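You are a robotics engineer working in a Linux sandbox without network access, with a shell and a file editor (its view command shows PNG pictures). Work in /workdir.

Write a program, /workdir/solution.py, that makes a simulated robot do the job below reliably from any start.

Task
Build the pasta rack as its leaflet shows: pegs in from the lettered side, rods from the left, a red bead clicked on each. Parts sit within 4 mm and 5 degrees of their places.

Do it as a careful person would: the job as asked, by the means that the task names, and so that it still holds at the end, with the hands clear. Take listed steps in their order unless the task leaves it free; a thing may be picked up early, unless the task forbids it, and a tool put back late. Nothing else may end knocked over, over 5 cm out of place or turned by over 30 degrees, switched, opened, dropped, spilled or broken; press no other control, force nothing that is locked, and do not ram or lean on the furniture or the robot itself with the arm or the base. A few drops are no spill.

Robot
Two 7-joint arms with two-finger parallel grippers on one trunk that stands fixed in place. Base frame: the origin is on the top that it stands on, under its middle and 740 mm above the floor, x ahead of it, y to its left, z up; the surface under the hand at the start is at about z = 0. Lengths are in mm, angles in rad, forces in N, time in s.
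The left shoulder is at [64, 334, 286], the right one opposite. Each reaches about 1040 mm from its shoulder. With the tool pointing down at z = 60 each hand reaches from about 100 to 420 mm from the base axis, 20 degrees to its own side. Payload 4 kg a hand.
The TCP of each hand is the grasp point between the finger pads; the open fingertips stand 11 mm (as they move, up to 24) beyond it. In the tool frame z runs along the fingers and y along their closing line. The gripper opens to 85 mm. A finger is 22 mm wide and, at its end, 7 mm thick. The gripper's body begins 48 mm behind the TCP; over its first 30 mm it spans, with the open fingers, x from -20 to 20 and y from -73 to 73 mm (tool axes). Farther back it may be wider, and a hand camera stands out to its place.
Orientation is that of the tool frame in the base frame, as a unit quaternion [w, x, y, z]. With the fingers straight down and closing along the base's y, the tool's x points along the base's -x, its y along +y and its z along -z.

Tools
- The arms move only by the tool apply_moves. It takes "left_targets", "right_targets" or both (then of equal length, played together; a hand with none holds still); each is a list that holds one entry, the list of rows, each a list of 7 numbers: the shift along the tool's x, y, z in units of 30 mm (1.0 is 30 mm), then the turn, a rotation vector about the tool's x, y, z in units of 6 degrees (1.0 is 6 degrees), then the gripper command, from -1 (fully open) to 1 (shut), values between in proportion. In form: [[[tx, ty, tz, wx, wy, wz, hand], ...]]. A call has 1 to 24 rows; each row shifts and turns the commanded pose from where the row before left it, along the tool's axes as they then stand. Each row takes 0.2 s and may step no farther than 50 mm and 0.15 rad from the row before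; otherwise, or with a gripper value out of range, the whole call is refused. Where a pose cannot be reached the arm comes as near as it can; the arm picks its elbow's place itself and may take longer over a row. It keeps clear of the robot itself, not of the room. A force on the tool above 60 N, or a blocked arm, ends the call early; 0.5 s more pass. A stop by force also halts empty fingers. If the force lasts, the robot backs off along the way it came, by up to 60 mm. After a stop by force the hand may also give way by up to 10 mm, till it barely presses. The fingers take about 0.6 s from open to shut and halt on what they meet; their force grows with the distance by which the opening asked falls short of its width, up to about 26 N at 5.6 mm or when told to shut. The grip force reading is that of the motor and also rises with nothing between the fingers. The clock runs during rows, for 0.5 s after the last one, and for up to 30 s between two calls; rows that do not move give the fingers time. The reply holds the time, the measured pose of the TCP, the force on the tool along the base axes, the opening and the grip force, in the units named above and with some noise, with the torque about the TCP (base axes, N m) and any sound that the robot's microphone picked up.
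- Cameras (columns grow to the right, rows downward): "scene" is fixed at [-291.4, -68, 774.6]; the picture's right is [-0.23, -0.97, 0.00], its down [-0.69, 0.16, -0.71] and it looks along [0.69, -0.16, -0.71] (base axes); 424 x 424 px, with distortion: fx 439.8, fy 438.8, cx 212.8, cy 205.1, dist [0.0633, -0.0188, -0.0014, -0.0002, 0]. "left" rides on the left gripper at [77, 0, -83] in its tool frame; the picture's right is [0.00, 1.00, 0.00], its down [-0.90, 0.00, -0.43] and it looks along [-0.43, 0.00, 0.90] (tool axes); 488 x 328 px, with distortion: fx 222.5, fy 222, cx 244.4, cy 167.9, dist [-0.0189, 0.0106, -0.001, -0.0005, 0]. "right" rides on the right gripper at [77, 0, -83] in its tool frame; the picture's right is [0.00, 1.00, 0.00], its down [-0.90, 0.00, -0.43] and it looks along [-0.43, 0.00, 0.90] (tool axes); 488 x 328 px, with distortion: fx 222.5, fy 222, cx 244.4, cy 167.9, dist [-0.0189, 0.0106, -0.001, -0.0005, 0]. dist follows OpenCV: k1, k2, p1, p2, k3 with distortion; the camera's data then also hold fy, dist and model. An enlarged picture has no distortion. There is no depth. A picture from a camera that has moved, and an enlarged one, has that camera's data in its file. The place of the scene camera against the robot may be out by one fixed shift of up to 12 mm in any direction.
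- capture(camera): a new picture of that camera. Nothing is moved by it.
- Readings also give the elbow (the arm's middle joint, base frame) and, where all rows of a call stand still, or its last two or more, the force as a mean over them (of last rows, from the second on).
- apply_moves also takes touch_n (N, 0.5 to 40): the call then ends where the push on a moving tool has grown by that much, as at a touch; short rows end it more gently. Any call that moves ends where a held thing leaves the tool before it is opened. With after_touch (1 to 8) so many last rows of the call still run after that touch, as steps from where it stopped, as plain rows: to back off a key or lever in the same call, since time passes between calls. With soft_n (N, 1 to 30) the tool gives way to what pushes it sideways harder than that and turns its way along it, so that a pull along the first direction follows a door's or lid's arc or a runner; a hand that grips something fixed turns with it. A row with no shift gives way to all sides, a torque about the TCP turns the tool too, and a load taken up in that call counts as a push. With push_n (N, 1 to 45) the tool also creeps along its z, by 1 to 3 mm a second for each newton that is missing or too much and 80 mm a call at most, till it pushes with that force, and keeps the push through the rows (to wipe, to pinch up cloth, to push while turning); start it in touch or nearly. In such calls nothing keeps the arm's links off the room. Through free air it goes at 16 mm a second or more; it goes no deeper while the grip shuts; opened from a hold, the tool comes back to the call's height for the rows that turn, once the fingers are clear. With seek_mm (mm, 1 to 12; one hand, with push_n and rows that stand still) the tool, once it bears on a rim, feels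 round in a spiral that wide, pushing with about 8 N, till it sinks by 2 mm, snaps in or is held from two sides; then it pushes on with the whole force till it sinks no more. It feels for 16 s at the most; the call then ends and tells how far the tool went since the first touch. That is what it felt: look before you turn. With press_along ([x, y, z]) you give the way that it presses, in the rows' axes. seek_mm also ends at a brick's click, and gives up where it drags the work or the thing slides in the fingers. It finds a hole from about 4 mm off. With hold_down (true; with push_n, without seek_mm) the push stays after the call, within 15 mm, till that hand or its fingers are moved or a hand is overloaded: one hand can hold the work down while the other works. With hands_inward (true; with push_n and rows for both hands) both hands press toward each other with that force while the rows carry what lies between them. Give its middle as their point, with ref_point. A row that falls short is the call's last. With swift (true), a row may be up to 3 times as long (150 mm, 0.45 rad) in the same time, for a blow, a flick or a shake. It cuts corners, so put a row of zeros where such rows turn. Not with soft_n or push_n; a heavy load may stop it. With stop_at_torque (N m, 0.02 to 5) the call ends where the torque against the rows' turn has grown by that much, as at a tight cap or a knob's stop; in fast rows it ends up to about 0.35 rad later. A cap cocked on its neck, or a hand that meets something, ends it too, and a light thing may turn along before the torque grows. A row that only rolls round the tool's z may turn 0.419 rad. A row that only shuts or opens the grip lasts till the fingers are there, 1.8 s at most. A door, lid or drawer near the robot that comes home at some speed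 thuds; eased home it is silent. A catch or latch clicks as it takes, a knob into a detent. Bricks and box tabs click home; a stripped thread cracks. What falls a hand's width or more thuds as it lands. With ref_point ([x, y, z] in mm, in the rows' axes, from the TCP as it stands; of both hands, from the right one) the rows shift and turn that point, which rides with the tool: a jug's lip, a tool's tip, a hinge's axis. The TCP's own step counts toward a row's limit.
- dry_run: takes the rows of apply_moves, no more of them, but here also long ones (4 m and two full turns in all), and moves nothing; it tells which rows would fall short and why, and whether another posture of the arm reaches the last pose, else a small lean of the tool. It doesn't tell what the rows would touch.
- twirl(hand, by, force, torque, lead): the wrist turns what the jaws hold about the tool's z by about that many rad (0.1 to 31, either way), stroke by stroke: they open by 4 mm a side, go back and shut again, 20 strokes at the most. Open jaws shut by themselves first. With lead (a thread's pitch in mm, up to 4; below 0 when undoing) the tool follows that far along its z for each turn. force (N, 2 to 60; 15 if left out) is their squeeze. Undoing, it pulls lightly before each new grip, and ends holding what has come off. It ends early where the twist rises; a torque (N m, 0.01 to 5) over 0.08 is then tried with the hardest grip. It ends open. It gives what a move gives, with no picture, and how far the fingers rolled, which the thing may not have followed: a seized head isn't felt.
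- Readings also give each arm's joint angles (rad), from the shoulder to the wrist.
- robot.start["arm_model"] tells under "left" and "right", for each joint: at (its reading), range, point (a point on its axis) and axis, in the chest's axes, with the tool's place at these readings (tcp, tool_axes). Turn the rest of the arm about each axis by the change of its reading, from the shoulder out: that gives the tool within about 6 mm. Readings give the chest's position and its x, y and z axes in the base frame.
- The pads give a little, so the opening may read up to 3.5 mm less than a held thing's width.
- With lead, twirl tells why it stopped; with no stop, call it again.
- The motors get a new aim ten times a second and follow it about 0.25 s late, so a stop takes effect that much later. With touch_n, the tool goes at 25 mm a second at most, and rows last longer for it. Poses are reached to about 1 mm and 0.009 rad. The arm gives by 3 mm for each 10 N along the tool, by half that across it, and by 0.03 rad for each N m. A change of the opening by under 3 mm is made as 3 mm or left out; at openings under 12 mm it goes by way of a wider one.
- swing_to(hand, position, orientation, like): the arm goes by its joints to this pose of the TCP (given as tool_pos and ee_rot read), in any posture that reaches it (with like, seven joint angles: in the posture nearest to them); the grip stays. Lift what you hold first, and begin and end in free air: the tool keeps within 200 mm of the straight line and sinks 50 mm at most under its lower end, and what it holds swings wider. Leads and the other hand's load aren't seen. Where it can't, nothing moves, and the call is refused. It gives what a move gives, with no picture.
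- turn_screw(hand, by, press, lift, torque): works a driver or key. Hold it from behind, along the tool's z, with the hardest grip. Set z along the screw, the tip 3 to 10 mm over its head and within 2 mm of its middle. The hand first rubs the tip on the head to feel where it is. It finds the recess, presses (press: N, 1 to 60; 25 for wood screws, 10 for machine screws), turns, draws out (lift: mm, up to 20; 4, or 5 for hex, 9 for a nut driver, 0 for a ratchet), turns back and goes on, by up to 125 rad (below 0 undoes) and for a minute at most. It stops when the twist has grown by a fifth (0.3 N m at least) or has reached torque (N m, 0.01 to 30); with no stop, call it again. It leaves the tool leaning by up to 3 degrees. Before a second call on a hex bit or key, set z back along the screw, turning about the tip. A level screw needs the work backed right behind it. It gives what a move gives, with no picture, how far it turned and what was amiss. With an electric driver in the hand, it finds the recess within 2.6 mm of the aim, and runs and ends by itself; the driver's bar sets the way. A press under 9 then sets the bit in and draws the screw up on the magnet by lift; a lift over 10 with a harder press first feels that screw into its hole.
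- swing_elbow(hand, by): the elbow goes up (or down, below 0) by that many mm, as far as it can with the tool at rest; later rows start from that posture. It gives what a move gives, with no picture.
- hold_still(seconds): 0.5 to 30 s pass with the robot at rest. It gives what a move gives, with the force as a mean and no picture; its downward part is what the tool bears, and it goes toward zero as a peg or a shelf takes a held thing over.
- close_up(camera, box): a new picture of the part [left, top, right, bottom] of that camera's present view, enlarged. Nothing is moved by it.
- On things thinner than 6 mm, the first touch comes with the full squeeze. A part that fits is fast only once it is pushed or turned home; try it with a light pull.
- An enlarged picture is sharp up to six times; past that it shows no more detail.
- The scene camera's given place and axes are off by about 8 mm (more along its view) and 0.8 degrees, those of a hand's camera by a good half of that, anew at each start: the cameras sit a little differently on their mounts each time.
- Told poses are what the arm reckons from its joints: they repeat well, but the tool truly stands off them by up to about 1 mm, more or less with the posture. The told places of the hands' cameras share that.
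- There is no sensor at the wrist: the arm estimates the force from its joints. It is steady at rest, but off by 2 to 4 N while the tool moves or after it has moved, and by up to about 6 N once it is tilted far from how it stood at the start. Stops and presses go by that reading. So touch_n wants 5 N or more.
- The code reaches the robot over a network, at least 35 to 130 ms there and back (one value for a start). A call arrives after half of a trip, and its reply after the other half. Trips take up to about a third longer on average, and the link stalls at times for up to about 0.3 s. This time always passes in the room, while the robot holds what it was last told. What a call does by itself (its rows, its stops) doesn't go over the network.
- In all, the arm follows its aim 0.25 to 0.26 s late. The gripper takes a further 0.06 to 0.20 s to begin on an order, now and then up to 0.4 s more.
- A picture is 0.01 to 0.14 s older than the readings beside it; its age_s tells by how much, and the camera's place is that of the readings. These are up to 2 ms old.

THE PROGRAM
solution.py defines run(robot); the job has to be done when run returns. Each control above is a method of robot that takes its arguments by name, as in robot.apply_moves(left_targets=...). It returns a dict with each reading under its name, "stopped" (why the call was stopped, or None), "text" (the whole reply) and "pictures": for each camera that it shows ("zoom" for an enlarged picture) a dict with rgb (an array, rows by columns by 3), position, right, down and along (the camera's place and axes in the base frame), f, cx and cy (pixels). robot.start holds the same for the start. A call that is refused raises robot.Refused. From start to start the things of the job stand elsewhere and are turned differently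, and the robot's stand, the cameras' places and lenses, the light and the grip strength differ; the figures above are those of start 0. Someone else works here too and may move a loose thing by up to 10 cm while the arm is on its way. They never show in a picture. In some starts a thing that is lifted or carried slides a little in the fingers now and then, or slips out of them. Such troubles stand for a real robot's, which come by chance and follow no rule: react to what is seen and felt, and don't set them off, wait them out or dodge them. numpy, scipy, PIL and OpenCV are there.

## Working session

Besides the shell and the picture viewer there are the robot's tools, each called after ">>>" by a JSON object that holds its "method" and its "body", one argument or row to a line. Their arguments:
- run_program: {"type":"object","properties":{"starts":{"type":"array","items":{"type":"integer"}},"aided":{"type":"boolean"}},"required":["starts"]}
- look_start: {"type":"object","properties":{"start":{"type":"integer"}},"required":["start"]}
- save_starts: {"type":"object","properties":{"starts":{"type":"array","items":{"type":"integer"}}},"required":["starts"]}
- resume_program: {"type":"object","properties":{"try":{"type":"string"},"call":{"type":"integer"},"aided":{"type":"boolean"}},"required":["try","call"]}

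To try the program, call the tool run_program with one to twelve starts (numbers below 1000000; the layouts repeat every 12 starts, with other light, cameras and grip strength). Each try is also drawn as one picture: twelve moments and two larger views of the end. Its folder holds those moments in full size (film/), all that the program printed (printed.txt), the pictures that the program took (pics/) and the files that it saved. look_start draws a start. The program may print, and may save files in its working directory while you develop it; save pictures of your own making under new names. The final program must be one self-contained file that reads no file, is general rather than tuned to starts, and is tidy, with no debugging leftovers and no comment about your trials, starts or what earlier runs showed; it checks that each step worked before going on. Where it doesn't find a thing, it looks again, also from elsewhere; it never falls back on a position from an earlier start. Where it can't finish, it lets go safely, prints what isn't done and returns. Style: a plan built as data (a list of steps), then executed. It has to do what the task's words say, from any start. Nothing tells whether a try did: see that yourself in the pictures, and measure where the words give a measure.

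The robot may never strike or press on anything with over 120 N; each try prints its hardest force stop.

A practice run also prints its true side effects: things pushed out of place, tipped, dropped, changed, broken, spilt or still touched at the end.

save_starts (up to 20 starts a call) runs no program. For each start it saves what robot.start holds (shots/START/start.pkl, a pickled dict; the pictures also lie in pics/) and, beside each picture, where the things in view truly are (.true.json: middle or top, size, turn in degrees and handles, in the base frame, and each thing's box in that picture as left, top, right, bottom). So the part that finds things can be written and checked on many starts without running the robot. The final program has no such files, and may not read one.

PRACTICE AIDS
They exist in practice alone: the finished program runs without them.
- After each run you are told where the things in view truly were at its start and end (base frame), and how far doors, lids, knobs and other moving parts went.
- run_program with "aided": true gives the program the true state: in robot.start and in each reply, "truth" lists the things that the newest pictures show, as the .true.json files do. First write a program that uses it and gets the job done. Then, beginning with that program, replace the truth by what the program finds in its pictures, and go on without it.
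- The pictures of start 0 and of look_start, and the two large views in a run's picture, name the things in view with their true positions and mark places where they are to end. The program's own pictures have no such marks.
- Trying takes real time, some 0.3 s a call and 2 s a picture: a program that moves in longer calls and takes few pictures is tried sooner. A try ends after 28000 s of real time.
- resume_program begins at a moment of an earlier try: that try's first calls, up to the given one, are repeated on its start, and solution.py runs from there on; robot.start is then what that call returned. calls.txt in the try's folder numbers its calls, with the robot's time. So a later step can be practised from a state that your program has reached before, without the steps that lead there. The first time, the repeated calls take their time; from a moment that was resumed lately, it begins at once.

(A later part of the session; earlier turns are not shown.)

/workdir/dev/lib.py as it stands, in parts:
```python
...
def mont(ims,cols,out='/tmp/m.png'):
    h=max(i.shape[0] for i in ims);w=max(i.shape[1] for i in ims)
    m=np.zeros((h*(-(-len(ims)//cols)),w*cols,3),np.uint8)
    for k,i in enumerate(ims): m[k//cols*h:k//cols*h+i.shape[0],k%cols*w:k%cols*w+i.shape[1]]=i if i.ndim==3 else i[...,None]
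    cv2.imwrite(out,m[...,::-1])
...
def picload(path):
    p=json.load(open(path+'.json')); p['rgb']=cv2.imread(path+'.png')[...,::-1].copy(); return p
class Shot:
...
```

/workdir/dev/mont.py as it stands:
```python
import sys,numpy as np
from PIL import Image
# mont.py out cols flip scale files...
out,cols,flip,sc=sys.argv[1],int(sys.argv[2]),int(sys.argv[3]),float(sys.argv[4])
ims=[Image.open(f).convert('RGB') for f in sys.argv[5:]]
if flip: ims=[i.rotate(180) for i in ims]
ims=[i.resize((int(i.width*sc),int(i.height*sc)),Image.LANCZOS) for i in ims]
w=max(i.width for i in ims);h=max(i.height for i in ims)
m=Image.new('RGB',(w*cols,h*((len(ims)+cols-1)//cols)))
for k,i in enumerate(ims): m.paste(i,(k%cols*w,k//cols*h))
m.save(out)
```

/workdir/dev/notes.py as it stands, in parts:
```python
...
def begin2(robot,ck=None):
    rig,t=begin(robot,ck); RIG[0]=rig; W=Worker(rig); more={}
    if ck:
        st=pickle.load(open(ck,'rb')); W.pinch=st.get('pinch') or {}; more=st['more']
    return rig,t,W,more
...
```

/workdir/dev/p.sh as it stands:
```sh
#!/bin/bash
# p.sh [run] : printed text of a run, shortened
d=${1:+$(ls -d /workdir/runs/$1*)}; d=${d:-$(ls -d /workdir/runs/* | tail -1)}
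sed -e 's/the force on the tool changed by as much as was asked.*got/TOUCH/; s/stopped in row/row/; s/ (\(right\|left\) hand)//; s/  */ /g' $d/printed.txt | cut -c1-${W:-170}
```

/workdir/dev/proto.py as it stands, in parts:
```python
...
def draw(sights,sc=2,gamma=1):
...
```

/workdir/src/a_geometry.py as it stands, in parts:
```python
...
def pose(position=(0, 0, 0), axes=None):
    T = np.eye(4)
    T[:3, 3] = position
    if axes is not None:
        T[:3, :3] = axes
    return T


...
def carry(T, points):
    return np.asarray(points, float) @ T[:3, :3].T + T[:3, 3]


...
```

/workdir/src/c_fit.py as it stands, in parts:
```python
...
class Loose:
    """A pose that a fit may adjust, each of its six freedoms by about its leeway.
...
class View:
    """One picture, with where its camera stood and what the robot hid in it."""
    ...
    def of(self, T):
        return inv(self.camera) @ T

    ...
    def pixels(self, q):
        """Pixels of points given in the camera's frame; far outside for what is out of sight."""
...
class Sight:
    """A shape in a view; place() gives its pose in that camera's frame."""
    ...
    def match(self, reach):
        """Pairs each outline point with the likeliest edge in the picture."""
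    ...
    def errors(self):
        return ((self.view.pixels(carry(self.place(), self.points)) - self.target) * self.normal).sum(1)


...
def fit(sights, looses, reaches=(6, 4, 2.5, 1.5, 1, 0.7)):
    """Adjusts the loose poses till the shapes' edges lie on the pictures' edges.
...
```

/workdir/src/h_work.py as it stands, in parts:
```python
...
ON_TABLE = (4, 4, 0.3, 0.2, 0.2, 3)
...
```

```bash
cd /workdir && W=200 dev/p.sh 023; ls runs/023_start10
```

```text
direct rod 1 left 27 [ 12.42 -4.52 -20.85] [-0.84 0.3 0.45] [-0.43 0.16 -0.89]
#123 measure rod sup 0.99 0.96 n 194 [-0.21 1.72 -0.08 0.04 -0. -0.48] [0.15 0.63 0.29 0.17 0.2 0.08] 
#126 grip t=190.9 pos [257.4 540.7 31.7] F [-0.1 -1. -1. ] M [0.08, -0.01, -0.02] open 19.6 44.7 | None | []
#128 lifted t=193.4 pos [257.4 540.7 102. ] F [-0.3 0.3 1.4] M [0.16, 0.16, 0.11] open 19.6 44.7 | None | []
#129 held rod sup 0.83 0.25 n 162 [ 0.02 -0.18 0.05 -0.15 0.61 -0.28] [0.59 0.19 0.71 0.45 0.39 0.24] 
#131 before t=198.9 pos [229.8 493.1 277.5] F [ 1.3 -0.1 0. ] M [0.15, 0.51, -0.03] open 19.6 44.8 | None | []
#132 measure bar sup 1.00 1.00 n 37 [-0.57 -0.92 -0.46 0.83 0.16 0.01] [2.28 0.54 0.51 0.39 0.65 1.1 ] 
#132 measure bar sup 1.00 1.00 n 53 [-0.38 -0.88 -0.31 0.52 -0.05 0.02] [2.43 0.48 0.48 0.38 0.63 1.13] 
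#133 held rod sup 0.95 0.27 n 320 [ 0.03 -0.07 -0.1 0.05 0.64 0.09] [0.49 0.13 0.59 0.44 0.27 0.24] 
#138 entered t=206.0 pos [225.4 472.3 274.4] F [0.5 4.2 0.2] M [0.3, 0.26, -0.15] open 19.6 45.3 | None | []
#139 measure bar sup 0.99 0.98 n 39 [12.38 -3.63 -0.16 0.12 0.27 0.88] [6.68 0.85 0.53 0.42 0.67 3.35] WIDE
#140 held rod sup 0.94 0.76 n 306 [-4.29 -0.18 3.83 0.13 -0.33 0.25] [1.05 0.19 1.19 0.44 0.36 0.24] WIDE
given 13.723683198712813 [ -0.84 -6.63 -267.97 -1.33 0.2 0.28]
#142 measure bar sup 1.00 0.99 n 40 [-9.15 -0.7 -0.12 0.02 0.01 -0.16] [6.31 0.9 0.52 0.4 0.65 3.17] WIDE
#143 held rod sup 0.94 0.30 n 311 [ 4.29 0.24 -3.86 0.01 0.14 0.03] [0.69 0.14 0.82 0.44 0.27 0.24] WIDE
#144 before t=212.2 pos [217.4 491.2 273. ] F [1.2 0.3 0. ] M [0.03, 0.37, 0.04] open 19.6 45.1 | None | []
#145 measure bar sup 0.94 0.75 n 48 [-0.12 0.26 -0.02 -0.09 -0.03 0.08] [2.26 0.48 0.49 0.38 0.63 1.09] 
#145 measure bar sup 1.00 1.00 n 55 [ 0.12 -0.11 -0.13 0.07 -0.08 0.24] [2.42 0.48 0.46 0.38 0.61 1.12] 
#146 held rod sup 0.94 0.23 n 315 [ 0.07 0.01 -0.08 0.01 0.06 0.01] [0.51 0.13 0.6 0.44 0.27 0.24] 
#151 entered t=219.3 pos [214.6 469. 275.3] F [0.2 4.2 0.2] M [0.15, 0.29, -0.17] open 19.6 44.7 | None | []
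#152 measure bar sup 1.00 1.00 n 41 [12.66 -5.55 -0.02 -0.22 0.19 1.49] [6.39 0.79 0.52 0.4 0.65 3.36] WIDE
#153 held rod sup 0.94 0.24 n 324 [ 0.04 0.04 -0.07 0.21 0.18 0.39] [0.49 0.14 0.61 0.44 0.27 0.24] 
given 14.954046471740693 [ 0.53 -11.32 -275.02 -2.34 -0.04 -0.02]
#155 measure bar sup 1.00 1.00 n 43 [-11.1 -0.71 -0.07 0.08 -0.05 0.08] [6.16 0.89 0.51 0.38 0.65 3.3 ] WIDE
#156 held rod sup 0.95 0.32 n 312 [-0.02 0.02 0.04 0. -0.07 0.01] [0.53 0.14 0.61 0.44 0.26 0.24] 
#157 before t=226.0 pos [201.6 485.8 274.1] F [-0.7 -0.6 1.1] M [0.25, -0.12, 0.01] open 19.6 44.3 | None | []
#158 measure bar sup 0.96 0.82 n 45 [-0.21 -0.05 -0.05 0.04 -0.06 0.07] [2.25 0.48 0.49 0.38 0.64 1.09] 
#158 measure bar sup 1.00 0.99 n 61 [ 0.38 -0.83 0.01 -0.13 -0.06 0.45] [2.41 0.45 0.44 0.38 0.61 1.09] 
#159 held rod sup 0.94 0.26 n 314 [-0. -0. -0.01 -0.01 0.13 -0.02] [0.51 0.13 0.59 0.44 0.27 0.24] 
#162 entered t=231.5 pos [202.1 465.6 275.3] F [-1.7 5.2 1.3] M [-0.21, 0.17, -0.26] open 20.0 44.7 | None | []
#163 measure bar sup 1.00 0.99 n 41 [13.33 -5.94 0.02 -0.31 0.19 1.48] [6.56 0.84 0.51 0.4 0.65 3.52] WIDE
#164 held rod sup 0.94 0.22 n 326 [ 0.02 0.03 -0.03 0.15 0.01 0.28] [0.47 0.13 0.59 0.44 0.28 0.24] 
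given 15.59945136860814 [ 0.23 -14.22 -275.19 -2.73 0.46 0.21]
#166 measure bar sup 1.00 0.98 n 51 [-12.56 -0.48 -0.2 0.24 -0.03 -0.06] [5.93 0.84 0.49 0.36 0.64 3.32] WIDE
#167 held rod sup 0.95 0.30 n 311 [-0.04 0.02 0.06 0. -0.07 0. ] [0.53 0.13 0.59 0.44 0.24 0.24] 
#168 before t=238.3 pos [185.1 482.7 273. ] F [0.6 1.4 0.1] M [0.02, 0.15, 0.09] open 20.0 44.8 | None | []
#169 measure bar sup 0.93 0.70 n 45 [ 0.07 -0.06 0.01 -0.03 -0.03 0.16] [2.26 0.5 0.49 0.37 0.63 1.1 ] 
#169 measure bar sup 1.00 1.00 n 50 [ 0.26 -0.65 -0.05 -0.08 -0.01 0.35] [2.44 0.56 0.44 0.38 0.61 1.05] 
#170 held rod sup 0.95 0.31 n 315 [-0.01 -0.03 0.02 -0.02 -0.01 -0.04] [0.51 0.13 0.58 0.44 0.26 0.24] 
#175 entered t=245.6 pos [185.4 461.5 271.1] F [ 0.8 0.7 -0.6] M [0.13, 0.18, -0.07] open 19.6 45.3 | None | []
#176 measure bar sup 0.99 0.98 n 49 [ 0.55 0.84 0.13 -0.23 0.06 0.25] [2.25 0.47 0.49 0.36 0.61 1.09] 
#176 held rod sup 0.99 0.99 n 148 [ 0.02 -0. -0.07 -0.04 0.18 -0.08] [0.56 0.17 0.68 0.44 0.39 0.25] 
given 0.9316635018939396 [ -3.99 2.95 -259.76 0.3 -0.06 -0.06]
#178 before t=255.6 pos [190.3 252.8 273.3] F [0.4 0. 0.6] M [0.04, 0.28, -0.07] open 19.6 45.2 | None | []
#179 measure bar sup 0.95 0.73 n 40 [ 0.07 0.92 0.04 -0.09 -0.05 0.29] [2.47 0.43 0.48 0.39 0.68 1.11] 
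#179 measure bar sup 0.93 0.92 n 14 [ 5.6 2.13 -0.03 0.02 0.16 1.2 ] [8.33 2.36 0.56 0.56 0.63 4.41] WIDE
#180 held rod sup 0.86 0.54 n 178 [-3.53 -0.18 3.16 -0.09 -0.76 -0.17] [1.21 0.18 1.21 0.44 0.32 0.24] WIDE
#185 entered t=262.5 pos [186.8 236. 277. ] F [-0.1 3.1 -1.7] M [0.22, 0.41, -0.02] open 19.6 45.1 | None | []
#186 measure bar sup 0.99 0.97 n 34 [ 0.17 0.11 0.13 -0.2 -0.04 0.17] [2.46 0.41 0.5 0.4 0.69 1.12] 
#187 held rod sup 0.87 0.80 n 204 [ 3.76 0.09 -3.47 -0.06 0.29 -0.1 ] [0.6 0.16 0.75 0.44 0.35 0.24] WIDE
given 0.4342629581913266 [ 2.1 2.13 -34.53 0.41 -0.62 0.02]
#189 measure bar sup 0.47 0.37 n 39 [-13.22 -14.04 0.59 -1.07 -0.14 0.57] [2.23 1.32 0.51 0.47 0.63 1.97] WIDE
#189 measure bar sup 0.96 0.94 n 24 [19.38 10.34 0.09 -0.16 0.12 6.09] [10.07 0.59 0.56 0.49 0.69 3.63] WIDE
#189 held rod sup 0.84 0.79 n 105 [ 0.79 -0.03 -0.23 -0.13 -0. -0.25] [0.59 0.24 0.75 0.44 0.49 0.25] 
#190 home t=268.2 pos [189.6 201.9 274.1] F [-4.5 4.9 1.2] M [0.3, 0.04, -0.06] open 19.6 44.4 | None | []
at seat [-0.52 -0.84 -1.05 -0.34 -0.02 -0.03]
#194 measure rod sup 0.64 0.48 n 155 [-6.54 9.84 0.91 1.05 0.02 -1.26] [0.63 1.36 1.2 0.6 1. 0.3 ] WIDE
in foot [ 2.92 21.06 0.79 4.42 -0.87 -0.03]
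CHECKPOINT done6 194
direct rod 2 left 27 [ 12.42 -4.52 -20.85] [-0.84 0.3 0.45] [-0.43 0.16 -0.89]
#198 measure rod sup 0.98 0.83 n 195 [-0.43 1.28 -0.08 0.04 -0. -0.44] [0.15 0.63 0.29 0.17 0.2 0.08] 
#201 grip t=283.7 pos [303.1 540.1 32.2] F [-1.6 0. 2.3] M [0.29, -0.19, 0.29] open 20.0 45.0 | None | []
#203 lifted t=286.5 pos [302.9 539.5 102.6] F [-0.8 -1.6 0. ] M [0.41, 0.0, 0.01] open 20.0 44.7 | None | []
#204 held rod sup 0.97 0.93 n 163 [ 0.27 -0.22 0.33 -0.13 -0.07 -0.25] [0.58 0.18 0.7 0.45 0.18 0.24] 
#206 before t=291.0 pos [221.8 482.3 274.8] F [-0.7 -0.5 0.5] M [0.37, 0.04, 0.14] open 20.0 45.0 | None | []
#207 measure bar sup 1.00 1.00 n 46 [22.73 -4.82 0.13 -0.01 0.12 1.79] [5.08 1.51 0.42 0.45 0.62 3.68] WIDE
#207 measure bar sup 0.99 0.97 n 67 [ 0.62 1.34 -0.09 0.44 -0.01 0.22] [2.38 0.55 0.41 0.33 0.6 1.15] 
#208 held rod sup 0.94 0.28 n 313 [ 0.02 -0.04 -0.2 0.1 1.12 0.19] [0.52 0.13 0.6 0.44 0.29 0.24] 
#212 entered t=298.0 pos [210.5 437.8 275.3] F [0.3 5.9 0.6] M [-0.09, 0.27, -0.03] open 19.6 45.0 | None | []
#213 measure bar sup 1.00 1.00 n 34 [15.15 1.53 -0.36 0.2 0.33 2.73] [ 5.34 14.97 0.45 0.47 0.66 3.87] WIDE
#214 held rod sup 0.94 0.30 n 318 [ 0.21 0.05 -0.26 0.1 0.05 0.18] [0.49 0.13 0.58 0.44 0.26 0.24] 
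given 17.249481158386953 [ 1.35 -0.72 -277.33 -0.14 -0.02 0.02]
#216 measure bar sup 1.00 1.00 n 35 [-12.35 0.37 0.1 -0.05 -0.15 -1.44] [ 5.13 14.99 0.42 0.45 0.66 3.85] WIDE
#217 held rod sup 0.95 0.25 n 308 [ 0.08 -0.01 -0.09 0.01 -0.03 0.02] [0.55 0.14 0.61 0.44 0.25 0.24] 
#218 before t=303.9 pos [210.2 454.2 274.8] F [0.9 0.1 0.5] M [0.14, 0.31, -0.07] open 19.6 44.7 | None | []
#219 measure bar sup 1.00 1.00 n 35 [-0.22 0. -0.05 0.03 -0.03 -0.03] [2.19 2.5 0.36 0.4 0.62 1.16] 
#219 measure bar sup 0.99 0.98 n 66 [ 0.22 -0.33 -0.19 0.07 -0.02 0.13] [2.41 0.59 0.33 0.33 0.59 1.18] 
#220 held rod sup 0.96 0.31 n 309 [ 0. 0.02 -0. 0.01 -0.03 0.01] [0.54 0.13 0.6 0.44 0.26 0.24] 
#223 entered t=309.0 pos [210.2 434.9 274.4] F [0.6 5.2 1.5] M [0.1, 0.47, -0.25] open 20.0 45.0 | None | []
#224 measure bar sup 0.98 0.82 n 40 [14.49 -0.28 -0.25 0.07 0.25 2.71] [5.23 2.06 0.44 0.45 0.66 3.79] WIDE
#225 held rod sup 0.96 0.32 n 324 [ 0.08 0.04 -0.06 0.23 -0.05 0.43] [0.47 0.12 0.57 0.44 0.25 0.24] 
given 16.567497320456187 [ 0.77 -0.88 -277.79 -0.94 0.07 0.01]
#227 measure bar sup 1.00 1.00 n 37 [-12.48 0.45 0.14 -0.11 -0.17 -1.27] [ 4.92 14.99 0.42 0.44 0.66 3.82] WIDE
#228 held rod sup 0.96 0.30 n 310 [-0.03 0.03 0. 0.01 0.05 0.02] [0.54 0.13 0.6 0.44 0.26 0.24] 
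#229 before t=314.9 pos [208.5 450. 274. ] F [-1.3 1.2 -0.8] M [-0.16, -0.05, 0.15] open 20.0 45.0 | None | []
#230 measure bar sup 1.00 1.00 n 36 [-0.56 0. -0.11 0.06 -0.09 -0.08] [2.17 2.5 0.36 0.4 0.62 1.16] 
#230 measure bar sup 0.98 0.94 n 70 [ 0.29 -0.49 -0.14 -0.04 -0.01 0.13] [2.41 0.6 0.31 0.33 0.59 1.18] 
#231 held rod sup 0.95 0.29 n 312 [-0. -0.02 0.01 -0.01 0.04 -0.01] [0.53 0.13 0.59 0.44 0.26 0.24] 
#236 entered t=321.8 pos [210. 431.9 274.8] F [-2. 5.7 0.6] M [0.12, 0.2, -0.18] open 20.0 44.5 | None | []
#237 measure bar sup 0.96 0.89 n 52 [ 16.43 -12.26 -0.14 -0.06 0.24 2.58] [4.51 1.06 0.41 0.46 0.64 3.83] WIDE
#238 held rod sup 0.95 0.23 n 322 [ 0.05 0.02 -0.04 0.19 -0.06 0.35] [0.49 0.12 0.59 0.44 0.28 0.24] 
given 18.408514612149215 [ 0.79 -28.89 -278.13 -4.49 0.26 0.04]
#240 measure bar sup 0.98 0.92 n 59 [-13.33 -0.19 0.24 -0.04 -0.21 -1.22] [4.32 1.12 0.36 0.45 0.58 3.87] WIDE
#241 held rod sup 0.95 0.26 n 310 [-0.01 0.01 -0.01 0. 0.11 0. ] [0.54 0.13 0.6 0.44 0.26 0.24] 
#242 before t=329.1 pos [177.5 443.6 274.2] F [-1. 1.5 1.5] M [0.13, 0.05, 0.19] open 20.0 45.1 | None | []
#243 measure bar sup 1.00 1.00 n 36 [-0.61 0. -0.02 0.04 -0.15 -0.11] [2.17 2.5 0.35 0.4 0.62 1.16] 
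#243 measure bar sup 0.97 0.89 n 69 [ 0.5 -1.91 0.14 -0.12 -0.02 0.14] [2.42 0.64 0.3 0.34 0.59 1.19] 
#244 held rod sup 0.96 0.26 n 311 [-0.01 0.03 0.04 -0.03 -0.15 -0.05] [0.54 0.13 0.6 0.44 0.25 0.24] 
#249 entered t=336.0 pos [182.7 424.2 270.5] F [ 0.5 -0.3 1.6] M [0.23, 0.21, -0.07] open 20.0 45.5 | None | []
#250 measure bar sup 0.99 0.96 n 44 [ 1.42 0.74 0.11 -0.22 0.39 0.24] [2.16 0.92 0.35 0.41 0.59 1.16] 
#250 held rod sup 0.99 0.98 n 147 [-0.02 -0.04 0.05 -0.05 -0.22 -0.1 ] [0.57 0.16 0.68 0.44 0.41 0.24] 
given 1.6022009111802182 [ -4.62 1.85 -260.24 0.22 0.47 0.1 ]
#252 before t=346.2 pos [209.5 214.3 275.5] F [-1.4 -0.6 0.5] M [0.34, 0.01, 0.14] open 20.0 44.3 | None | []
#253 measure bar sup 1.00 1.00 n 24 [ 0.46 0.02 0.37 -0.19 -0.12 0.04] [2.43 2.5 0.37 0.46 0.68 1.19] 
#253 measure bar sup 0.94 0.90 n 22 [ 0.49 0.01 0.23 -0.18 -0.1 0.06] [2.25 2.5 0.41 0.53 0.53 1.18] 
#253 held rod sup 0.92 0.79 n 81 [-0.1 -0.03 -0.04 -0.12 0.64 -0.23] [0.66 0.18 0.71 0.44 0.4 0.24] 
#258 entered t=352.1 pos [209.1 194.7 276.7] F [-0.6 0.4 0.1] M [0.22, 0.11, 0.08] open 19.6 44.5 | None | []
#259 measure bar sup 1.00 1.00 n 23 [-0.18 0. -0.13 0.12 0.04 -0.03] [2.42 2.5 0.39 0.46 0.69 1.19] 
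#260 held rod sup 0.97 0.90 n 173 [-0.06 -0.03 -0.18 -0.13 1.19 -0.23] [0.46 0.15 0.58 0.44 0.33 0.25] 
given -0.19842208709838718 [ 1.51 1.73 -30.12 0.16 -1.33 -0.03]
#262 measure bar sup 0.97 0.95 n 39 [-2.02 20.67 -0.28 0.36 -0.2 1.12] [1.37 1.52 0.49 0.5 0.62 1.33] WIDE
#262 measure bar sup 0.96 0.90 n 26 [ 0.21 0.11 0.16 -0.15 -0.03 0.03] [2.45 1.63 0.44 0.55 0.68 1.19] 
#262 held rod sup 0.99 0.99 n 89 [-0.05 -0.02 -0.04 0.01 0.64 0.03] [0.65 0.28 0.78 0.44 0.58 0.27] 
#263 home t=357.6 pos [222.3 168.7 275.6] F [-4.5 0.5 3.1] M [0.09, -0.07, 0.16] open 19.6 45.2 | row 6: TOUCH | []
at seat [ 1.23 13.2 0.06 2.48 -0.54 -0.46]
#267 measure rod sup 0.84 0.68 n 133 [-0.92 3.57 -0.54 -0.53 -0.05 3.03] [0.79 1.55 1.17 0.6 1. 0.41] WIDE
in foot [-0.77 32.61 40.08 10.6 0.27 -0.38]
CHECKPOINT done7 267
calls.txt
ck_done6.pkl
ck_done7.pkl
film
film.png
ov_123_measure_rod.png
ov_129_held_rod.png
ov_132_measure_bar.png
ov_133_held_rod.png
ov_139_measure_bar.png
ov_140_held_rod.png
ov_142_measure_bar.png
ov_143_held_rod.png
ov_145_measure_bar.png
ov_146_held_rod.png
ov_152_measure_bar.png
ov_153_held_rod.png
ov_155_measure_bar.png
ov_156_held_rod.png
ov_158_measure_bar.png
ov_159_held_rod.png
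ov_163_measure_bar.png
ov_164_held_rod.png
ov_166_measure_bar.png
ov_167_held_rod.png
ov_169_measure_bar.png
ov_170_held_rod.png
ov_176_held_rod.png
ov_176_measure_bar.png
ov_179_measure_bar.png
ov_180_held_rod.png
ov_186_measure_bar.png
ov_187_held_rod.png
ov_189_held_rod.png
ov_189_measure_bar.png
ov_194_measure_rod.png
ov_198_measure_rod.png
ov_204_held_rod.png
ov_207_measure_bar.png
ov_208_held_rod.png
ov_213_measure_bar.png
ov_214_held_rod.png
ov_216_measure_bar.png
ov_217_held_rod.png
ov_219_measure_bar.png
ov_220_held_rod.png
ov_224_measure_bar.png
ov_225_held_rod.png
ov_227_measure_bar.png
ov_228_held_rod.png
ov_230_measure_bar.png
ov_231_held_rod.png
ov_237_measure_bar.png
ov_238_held_rod.png
ov_240_measure_bar.png
ov_241_held_rod.png
ov_243_measure_bar.png
ov_244_held_rod.png
ov_250_held_rod.png
ov_250_measure_bar.png
ov_253_held_rod.png
ov_253_measure_bar.png
ov_259_measure_bar.png
ov_260_held_rod.png
ov_262_held_rod.png
ov_262_measure_bar.png
ov_267_measure_rod.png
pics
printed.txt
solution.py
```

View /workdir/runs/023_start10/film.png

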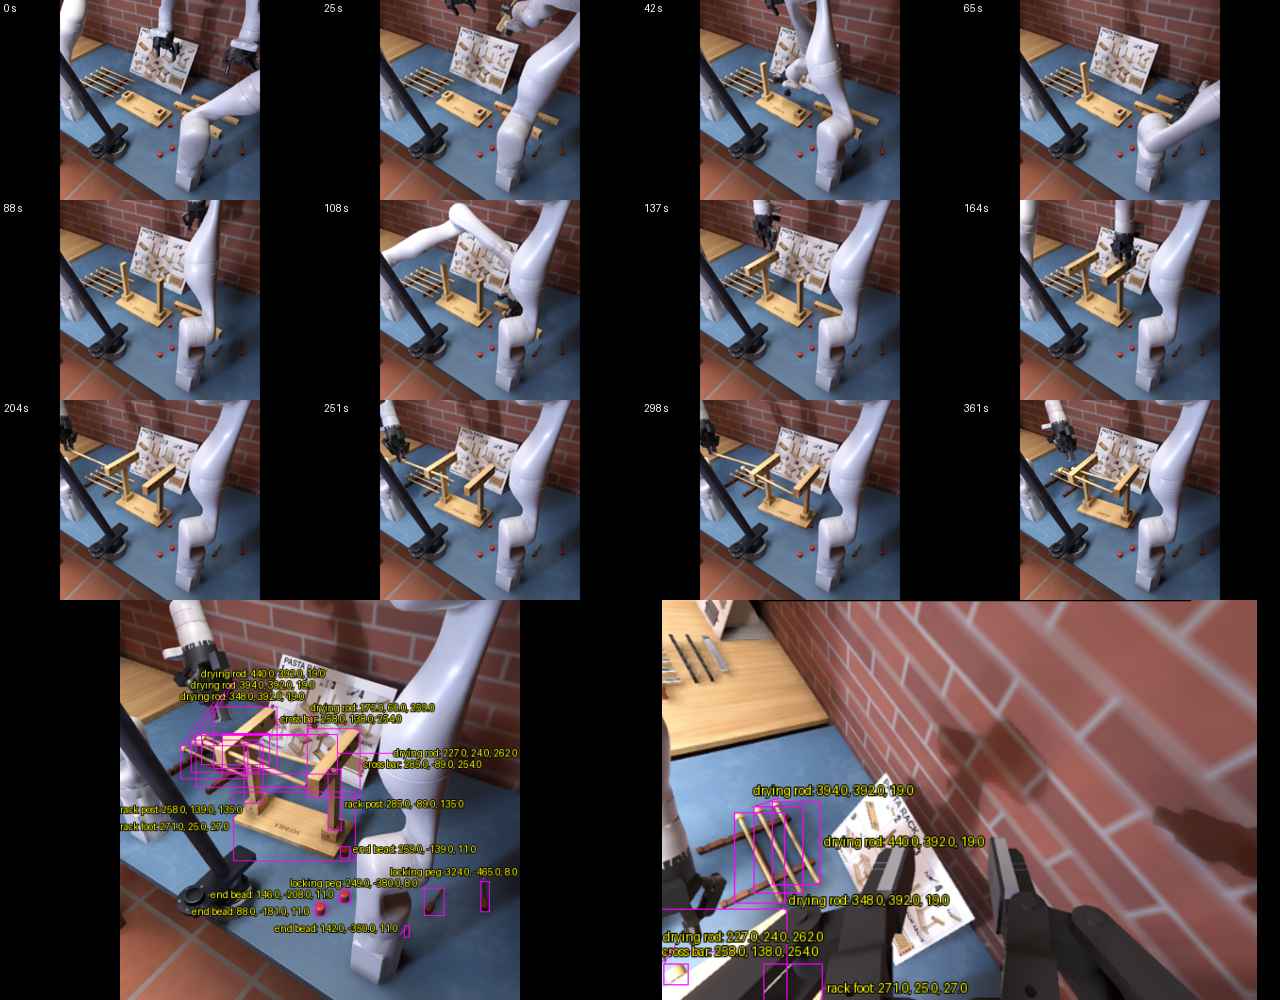

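```bash
cd /workdir/runs/023_start10 && python3 ../../dev/mont.py /tmp/m.png 2 0 1 ov_132_measure_bar.png ov_133_held_rod.png ov_139_measure_bar.png ov_176_held_rod.png ov_179_measure_bar.png ov_186_measure_bar.png
```

```text
(no output)
```

View /tmp/m.png

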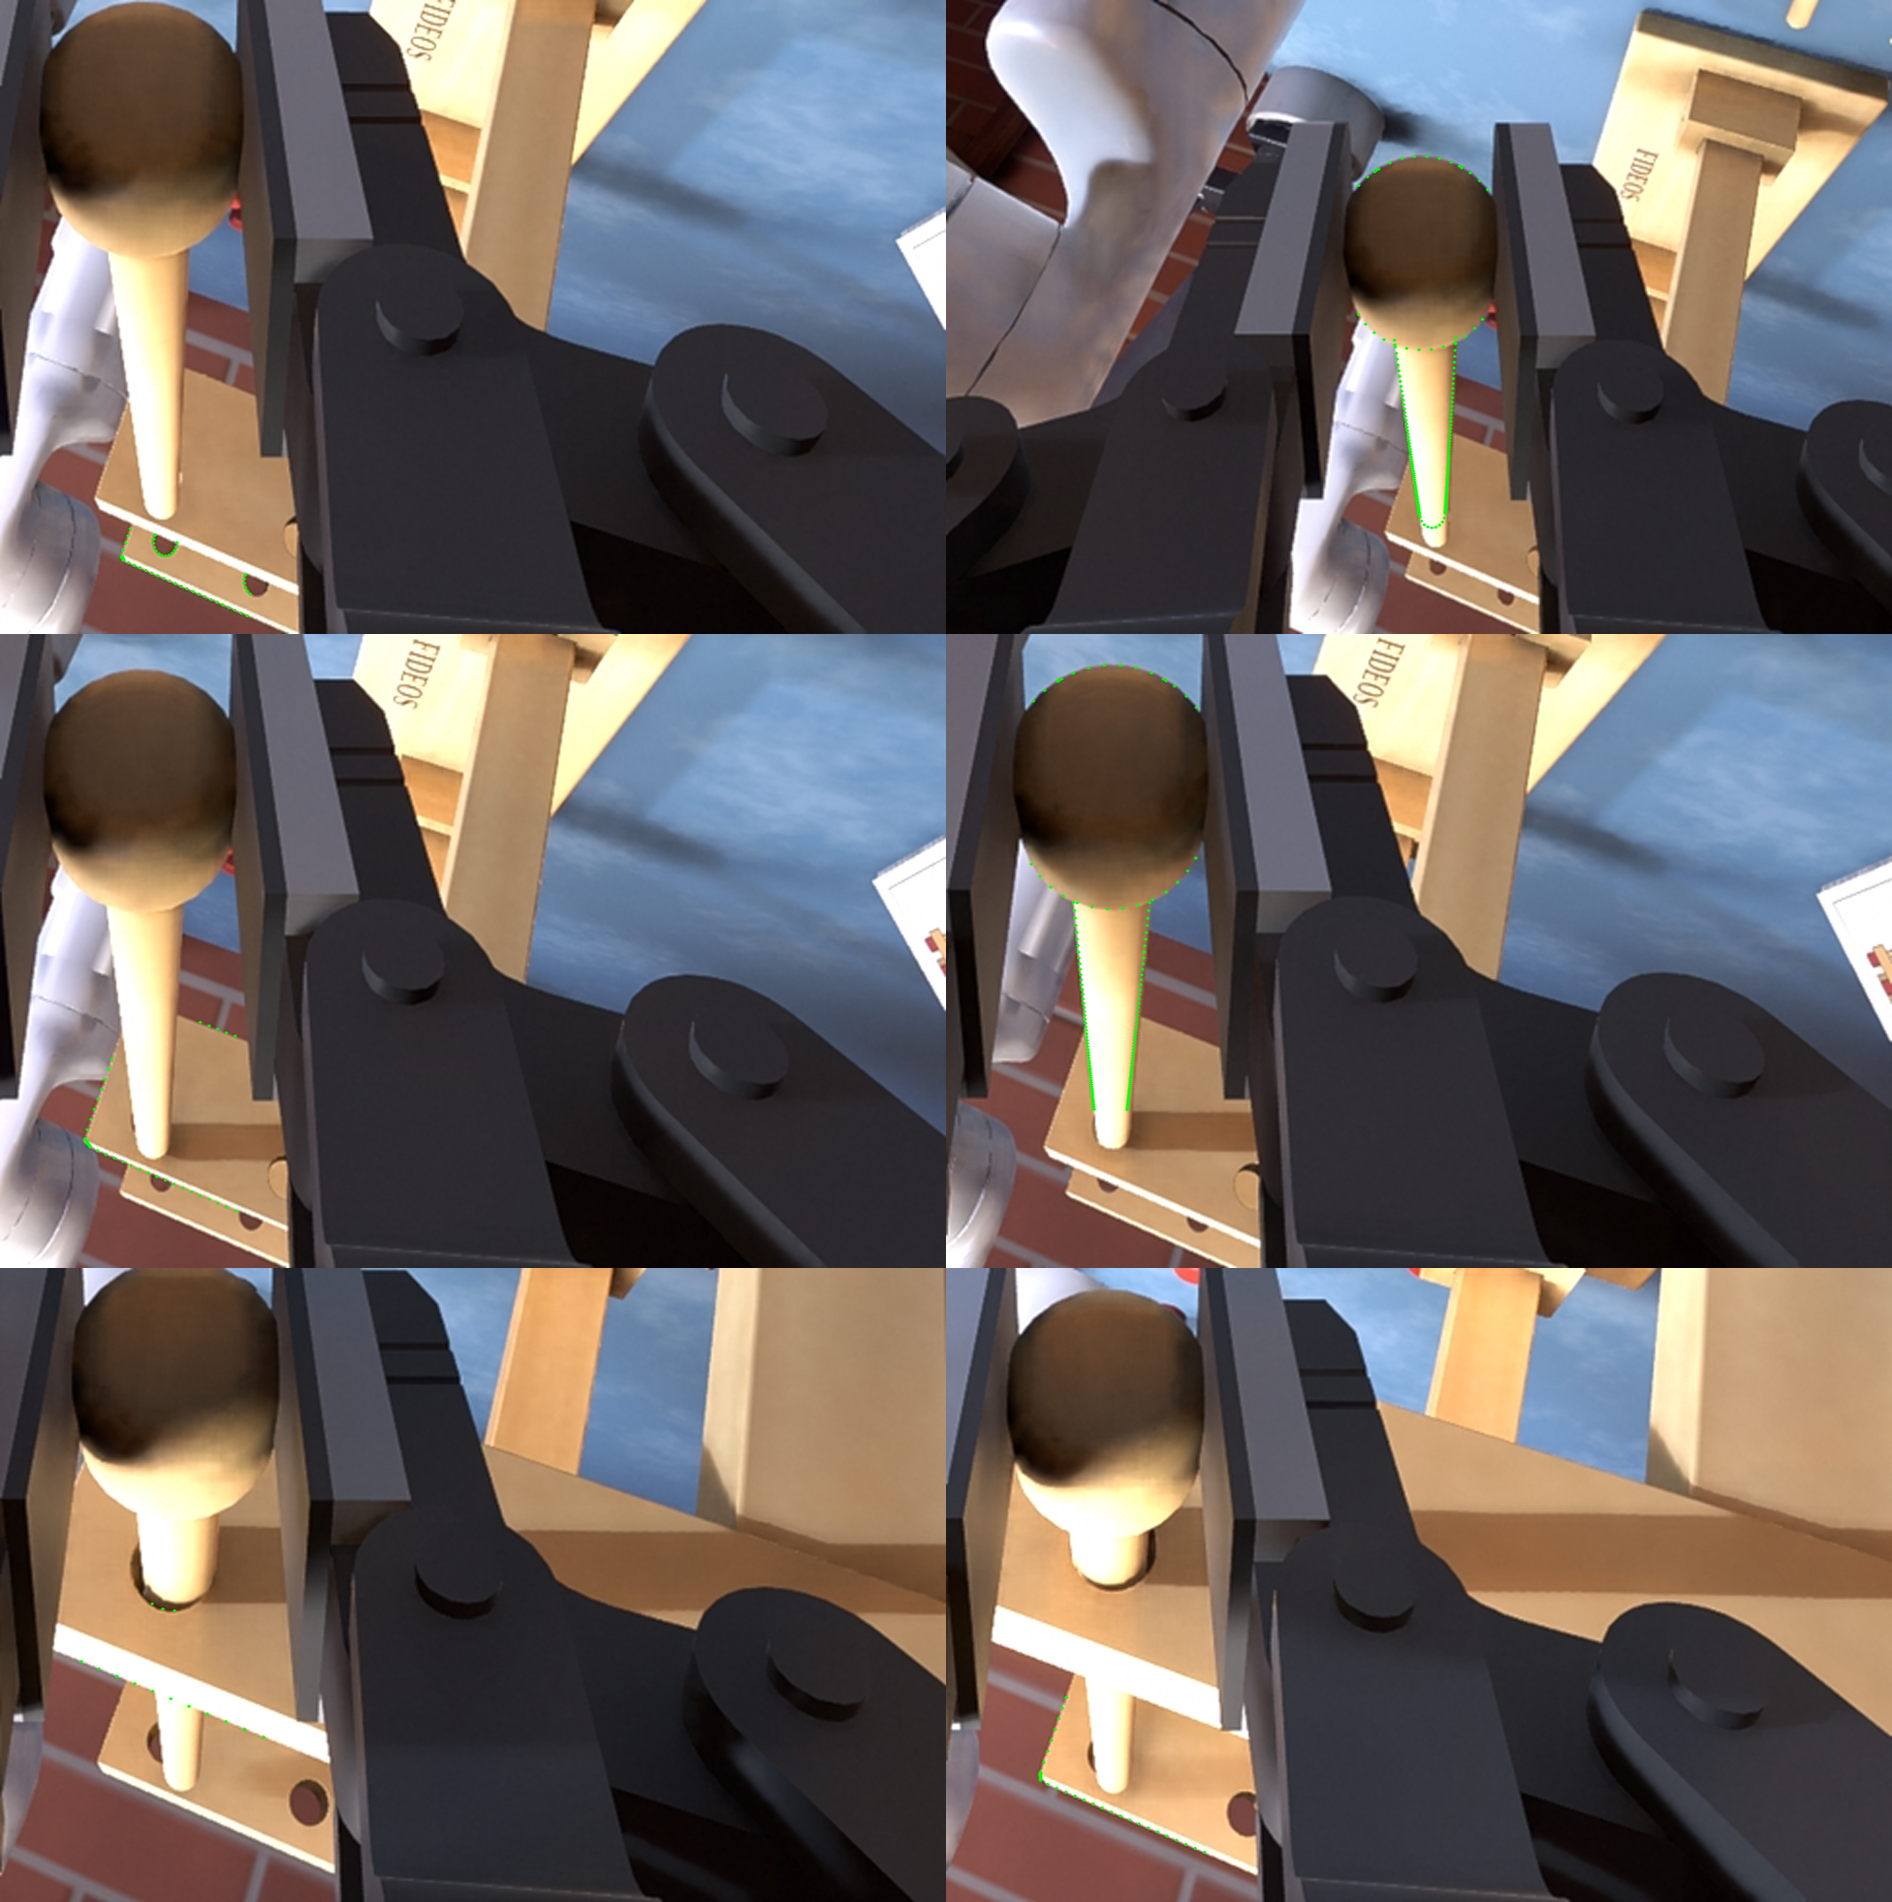

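```bash
cd /workdir/runs/023_start10 && ls pics | grep png | tr '\n' ' '; sed -n 108,150p calls.txt; python3 ../../dev/mont.py /tmp/m.png 2 0 1 ov_123_measure_rod.png ov_129_held_rod.png ov_204_held_rod.png ov_208_held_rod.png
```

```text
137_left.png 144_zoom.png 151_zoom.png 154_zoom.png 155_zoom.png 162_zoom.png 163_zoom.png 165_zoom.png 166_zoom.png 168_zoom.png 169_zoom.png 176_zoom.png 177_zoom.png 179_zoom.png 180_zoom.png 182_zoom.png 183_zoom.png 188_zoom.png 189_zoom.png 191_zoom.png 192_zoom.png 194_zoom.png 196_zoom.png 202_zoom.png 206_zoom.png 207_zoom.png 213_zoom.png 214_zoom.png 217_zoom.png 219_left.png 222_zoom.png 226_zoom.png 233_zoom.png 236_zoom.png 237_zoom.png 243_zoom.png 244_zoom.png 246_zoom.png 247_zoom.png 249_zoom.png 250_zoom.png 254_zoom.png 255_zoom.png 257_zoom.png 258_zoom.png 261_zoom.png 262_zoom.png 268_zoom.png 269_zoom.png 271_zoom.png 272_zoom.png 274_zoom.png 275_zoom.png 282_zoom.png 285_zoom.png 292_zoom.png 293_zoom.png 295_zoom.png 297_left.png 300_zoom.png 108 174.2 s apply_moves
109 175.7 s apply_moves
110 175.8 s capture
111 177.5 s apply_moves
112 179.7 s swing_to
113 182.4 s swing_to
114 184.7 s swing_to
115 185.8 s hold_still
116 185.9 s close_up
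117 187.2 s apply_moves
118 189.8 s apply_moves
119 190.9 s apply_moves
120 191.9 s apply_moves
121 193.4 s apply_moves
122 193.5 s close_up
123 197.3 s swing_to
124 198.9 s apply_moves
125 199.1 s close_up
126 199.4 s close_up
127 201.6 s apply_moves
128 202.5 s apply_moves
129 203.3 s apply_moves
130 204.2 s apply_moves
131 206.0 s apply_moves
132 206.1 s close_up
133 206.4 s close_up
134 209.3 s apply_moves
135 209.5 s close_up
136 209.8 s close_up
137 212.2 s apply_moves
138 212.3 s close_up
139 212.7 s close_up
140 215.0 s apply_moves
141 215.8 s apply_moves
142 216.7 s apply_moves
143 217.5 s apply_moves
144 219.3 s apply_moves
145 219.5 s close_up
146 219.8 s close_up
147 222.9 s apply_moves
148 223.1 s close_up
149 223.3 s close_up
150 226.0 s apply_moves
```

View /tmp/m.png

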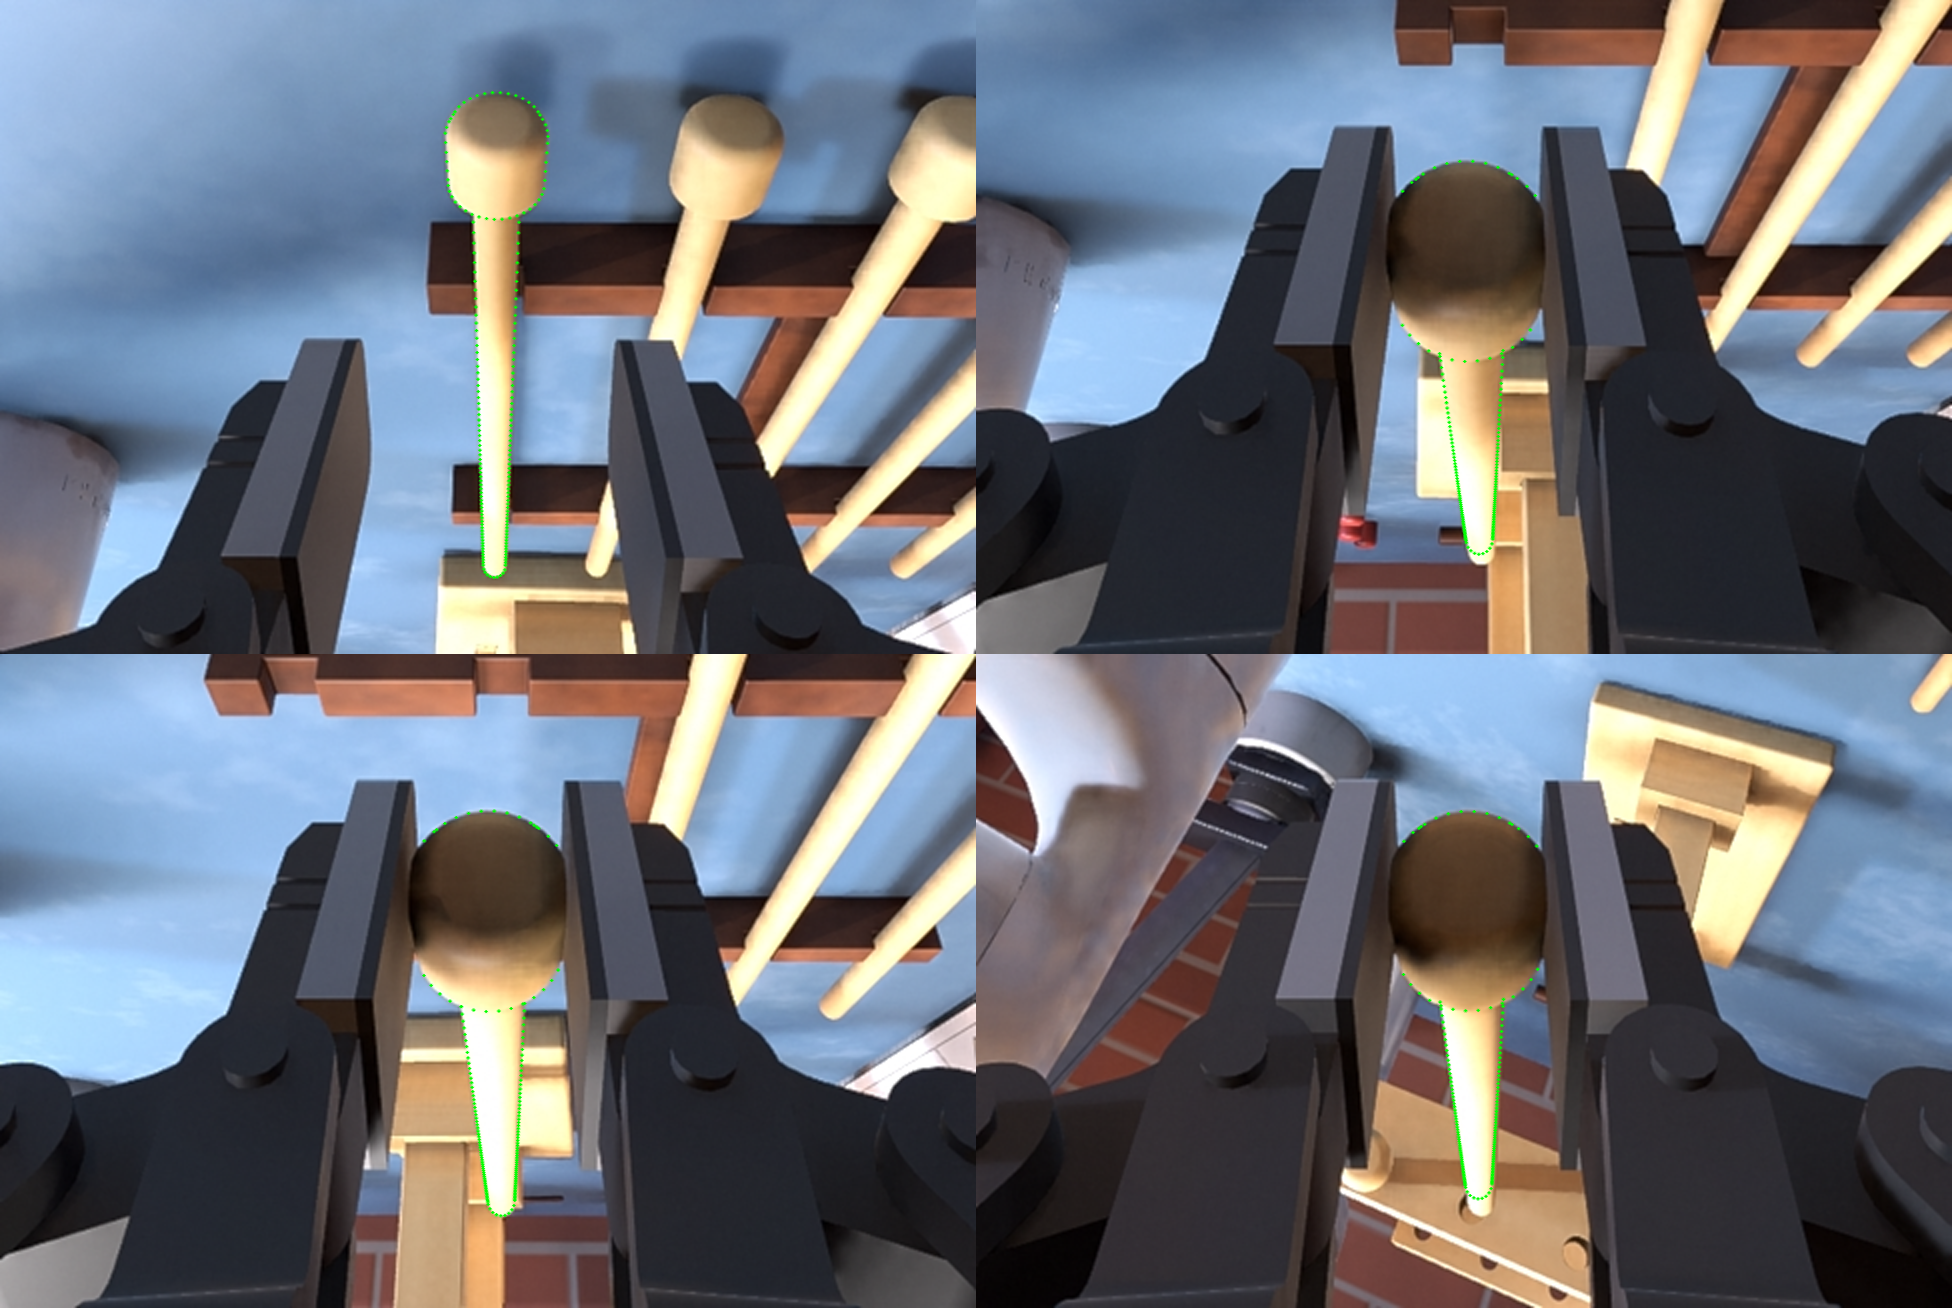

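```bash
cd /workdir && cat > /tmp/t2.py <<'EOF'
exec(open('/workdir/dev/lib.py').read()); exec(open('/workdir/dev/proto.py').read()); exec(open('/workdir/dev/notes.py').read())
rig,t,W,more=begin2(Shot(10),'runs/022_start10/ck_done5.pkl')
ims=[]
for name,th in (('144_zoom',t[7]),('222_zoom',t[8])):
  v=View(picload('runs/023_start10/pics/'+name),rig.mounts['left'],'left',rig.lens['left'],32.)
  for th in ([th] if name[0]=='2' else [th]):
    L=Loose(th.T,ON_TABLE,pose(th.middle)); s=Sight(v,th.shape,lambda:v.of(L.T)); print(fit([s],[L]),L.d)
    s.match(1.0); e=s.errors(); P=s.points; q=carry(s.place(),P); mm=e*q[:,2]/v.f[0]
    # outward sign
    c=v.pixels(carry(s.place(),P*(0,0,1))); uv=v.pixels(q); sg=np.sign(((uv-c)*s.normal).sum(1))
    for z0 in range(-20,280,20):
        k=(P[:,2]>=z0)&(P[:,2]<z0+20)&(s.trust>.5)
        print(z0,k.sum(),np.round(np.median((mm*sg)[k&(P[:,1]>0)]),2),np.round(np.median((mm*sg)[k&(P[:,1]<0)]),2))
    ims.append(draw([s],3))
mont(ims,2)
EOF
python3 /tmp/t2.py 2>&1 | grep -v Warn
```

```text
  return _methods._mean(a, axis=axis, dtype=dtype,
  ret = ret.dtype.type(ret / rcount)
Fit(support=np.float64(0.9923040995739676), weakest=np.float64(0.9500583977654746), count=194) [-0.21  1.71 -0.08  0.04 -0.   -0.48]
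-20 34 0.07 0.06
0 21 0.05 0.05
20 10 0.03 -0.08
40 10 0.17 0.22
60 12 0.06 0.41
80 10 -0.02 0.28
100 10 0.07 0.26
120 10 0.01 0.29
140 10 0.03 0.05
160 10 0.05 -0.14
180 10 -0.08 -0.2
200 12 0.24 0.19
220 10 0.21 0.4
240 10 0.08 -0.07
260 13 0.6 0.34
Fit(support=np.float64(0.0), weakest=np.float64(1.0), count=0) [0. 0. 0. 0. 0. 0.]
-20 0 nan nan
0 0 nan nan
20 0 nan nan
40 0 nan nan
60 0 nan nan
80 0 nan nan
100 0 nan nan
120 0 nan nan
140 0 nan nan
160 0 nan nan
180 0 nan nan
200 0 nan nan
220 0 nan nan
240 0 nan nan
260 0 nan nan
```

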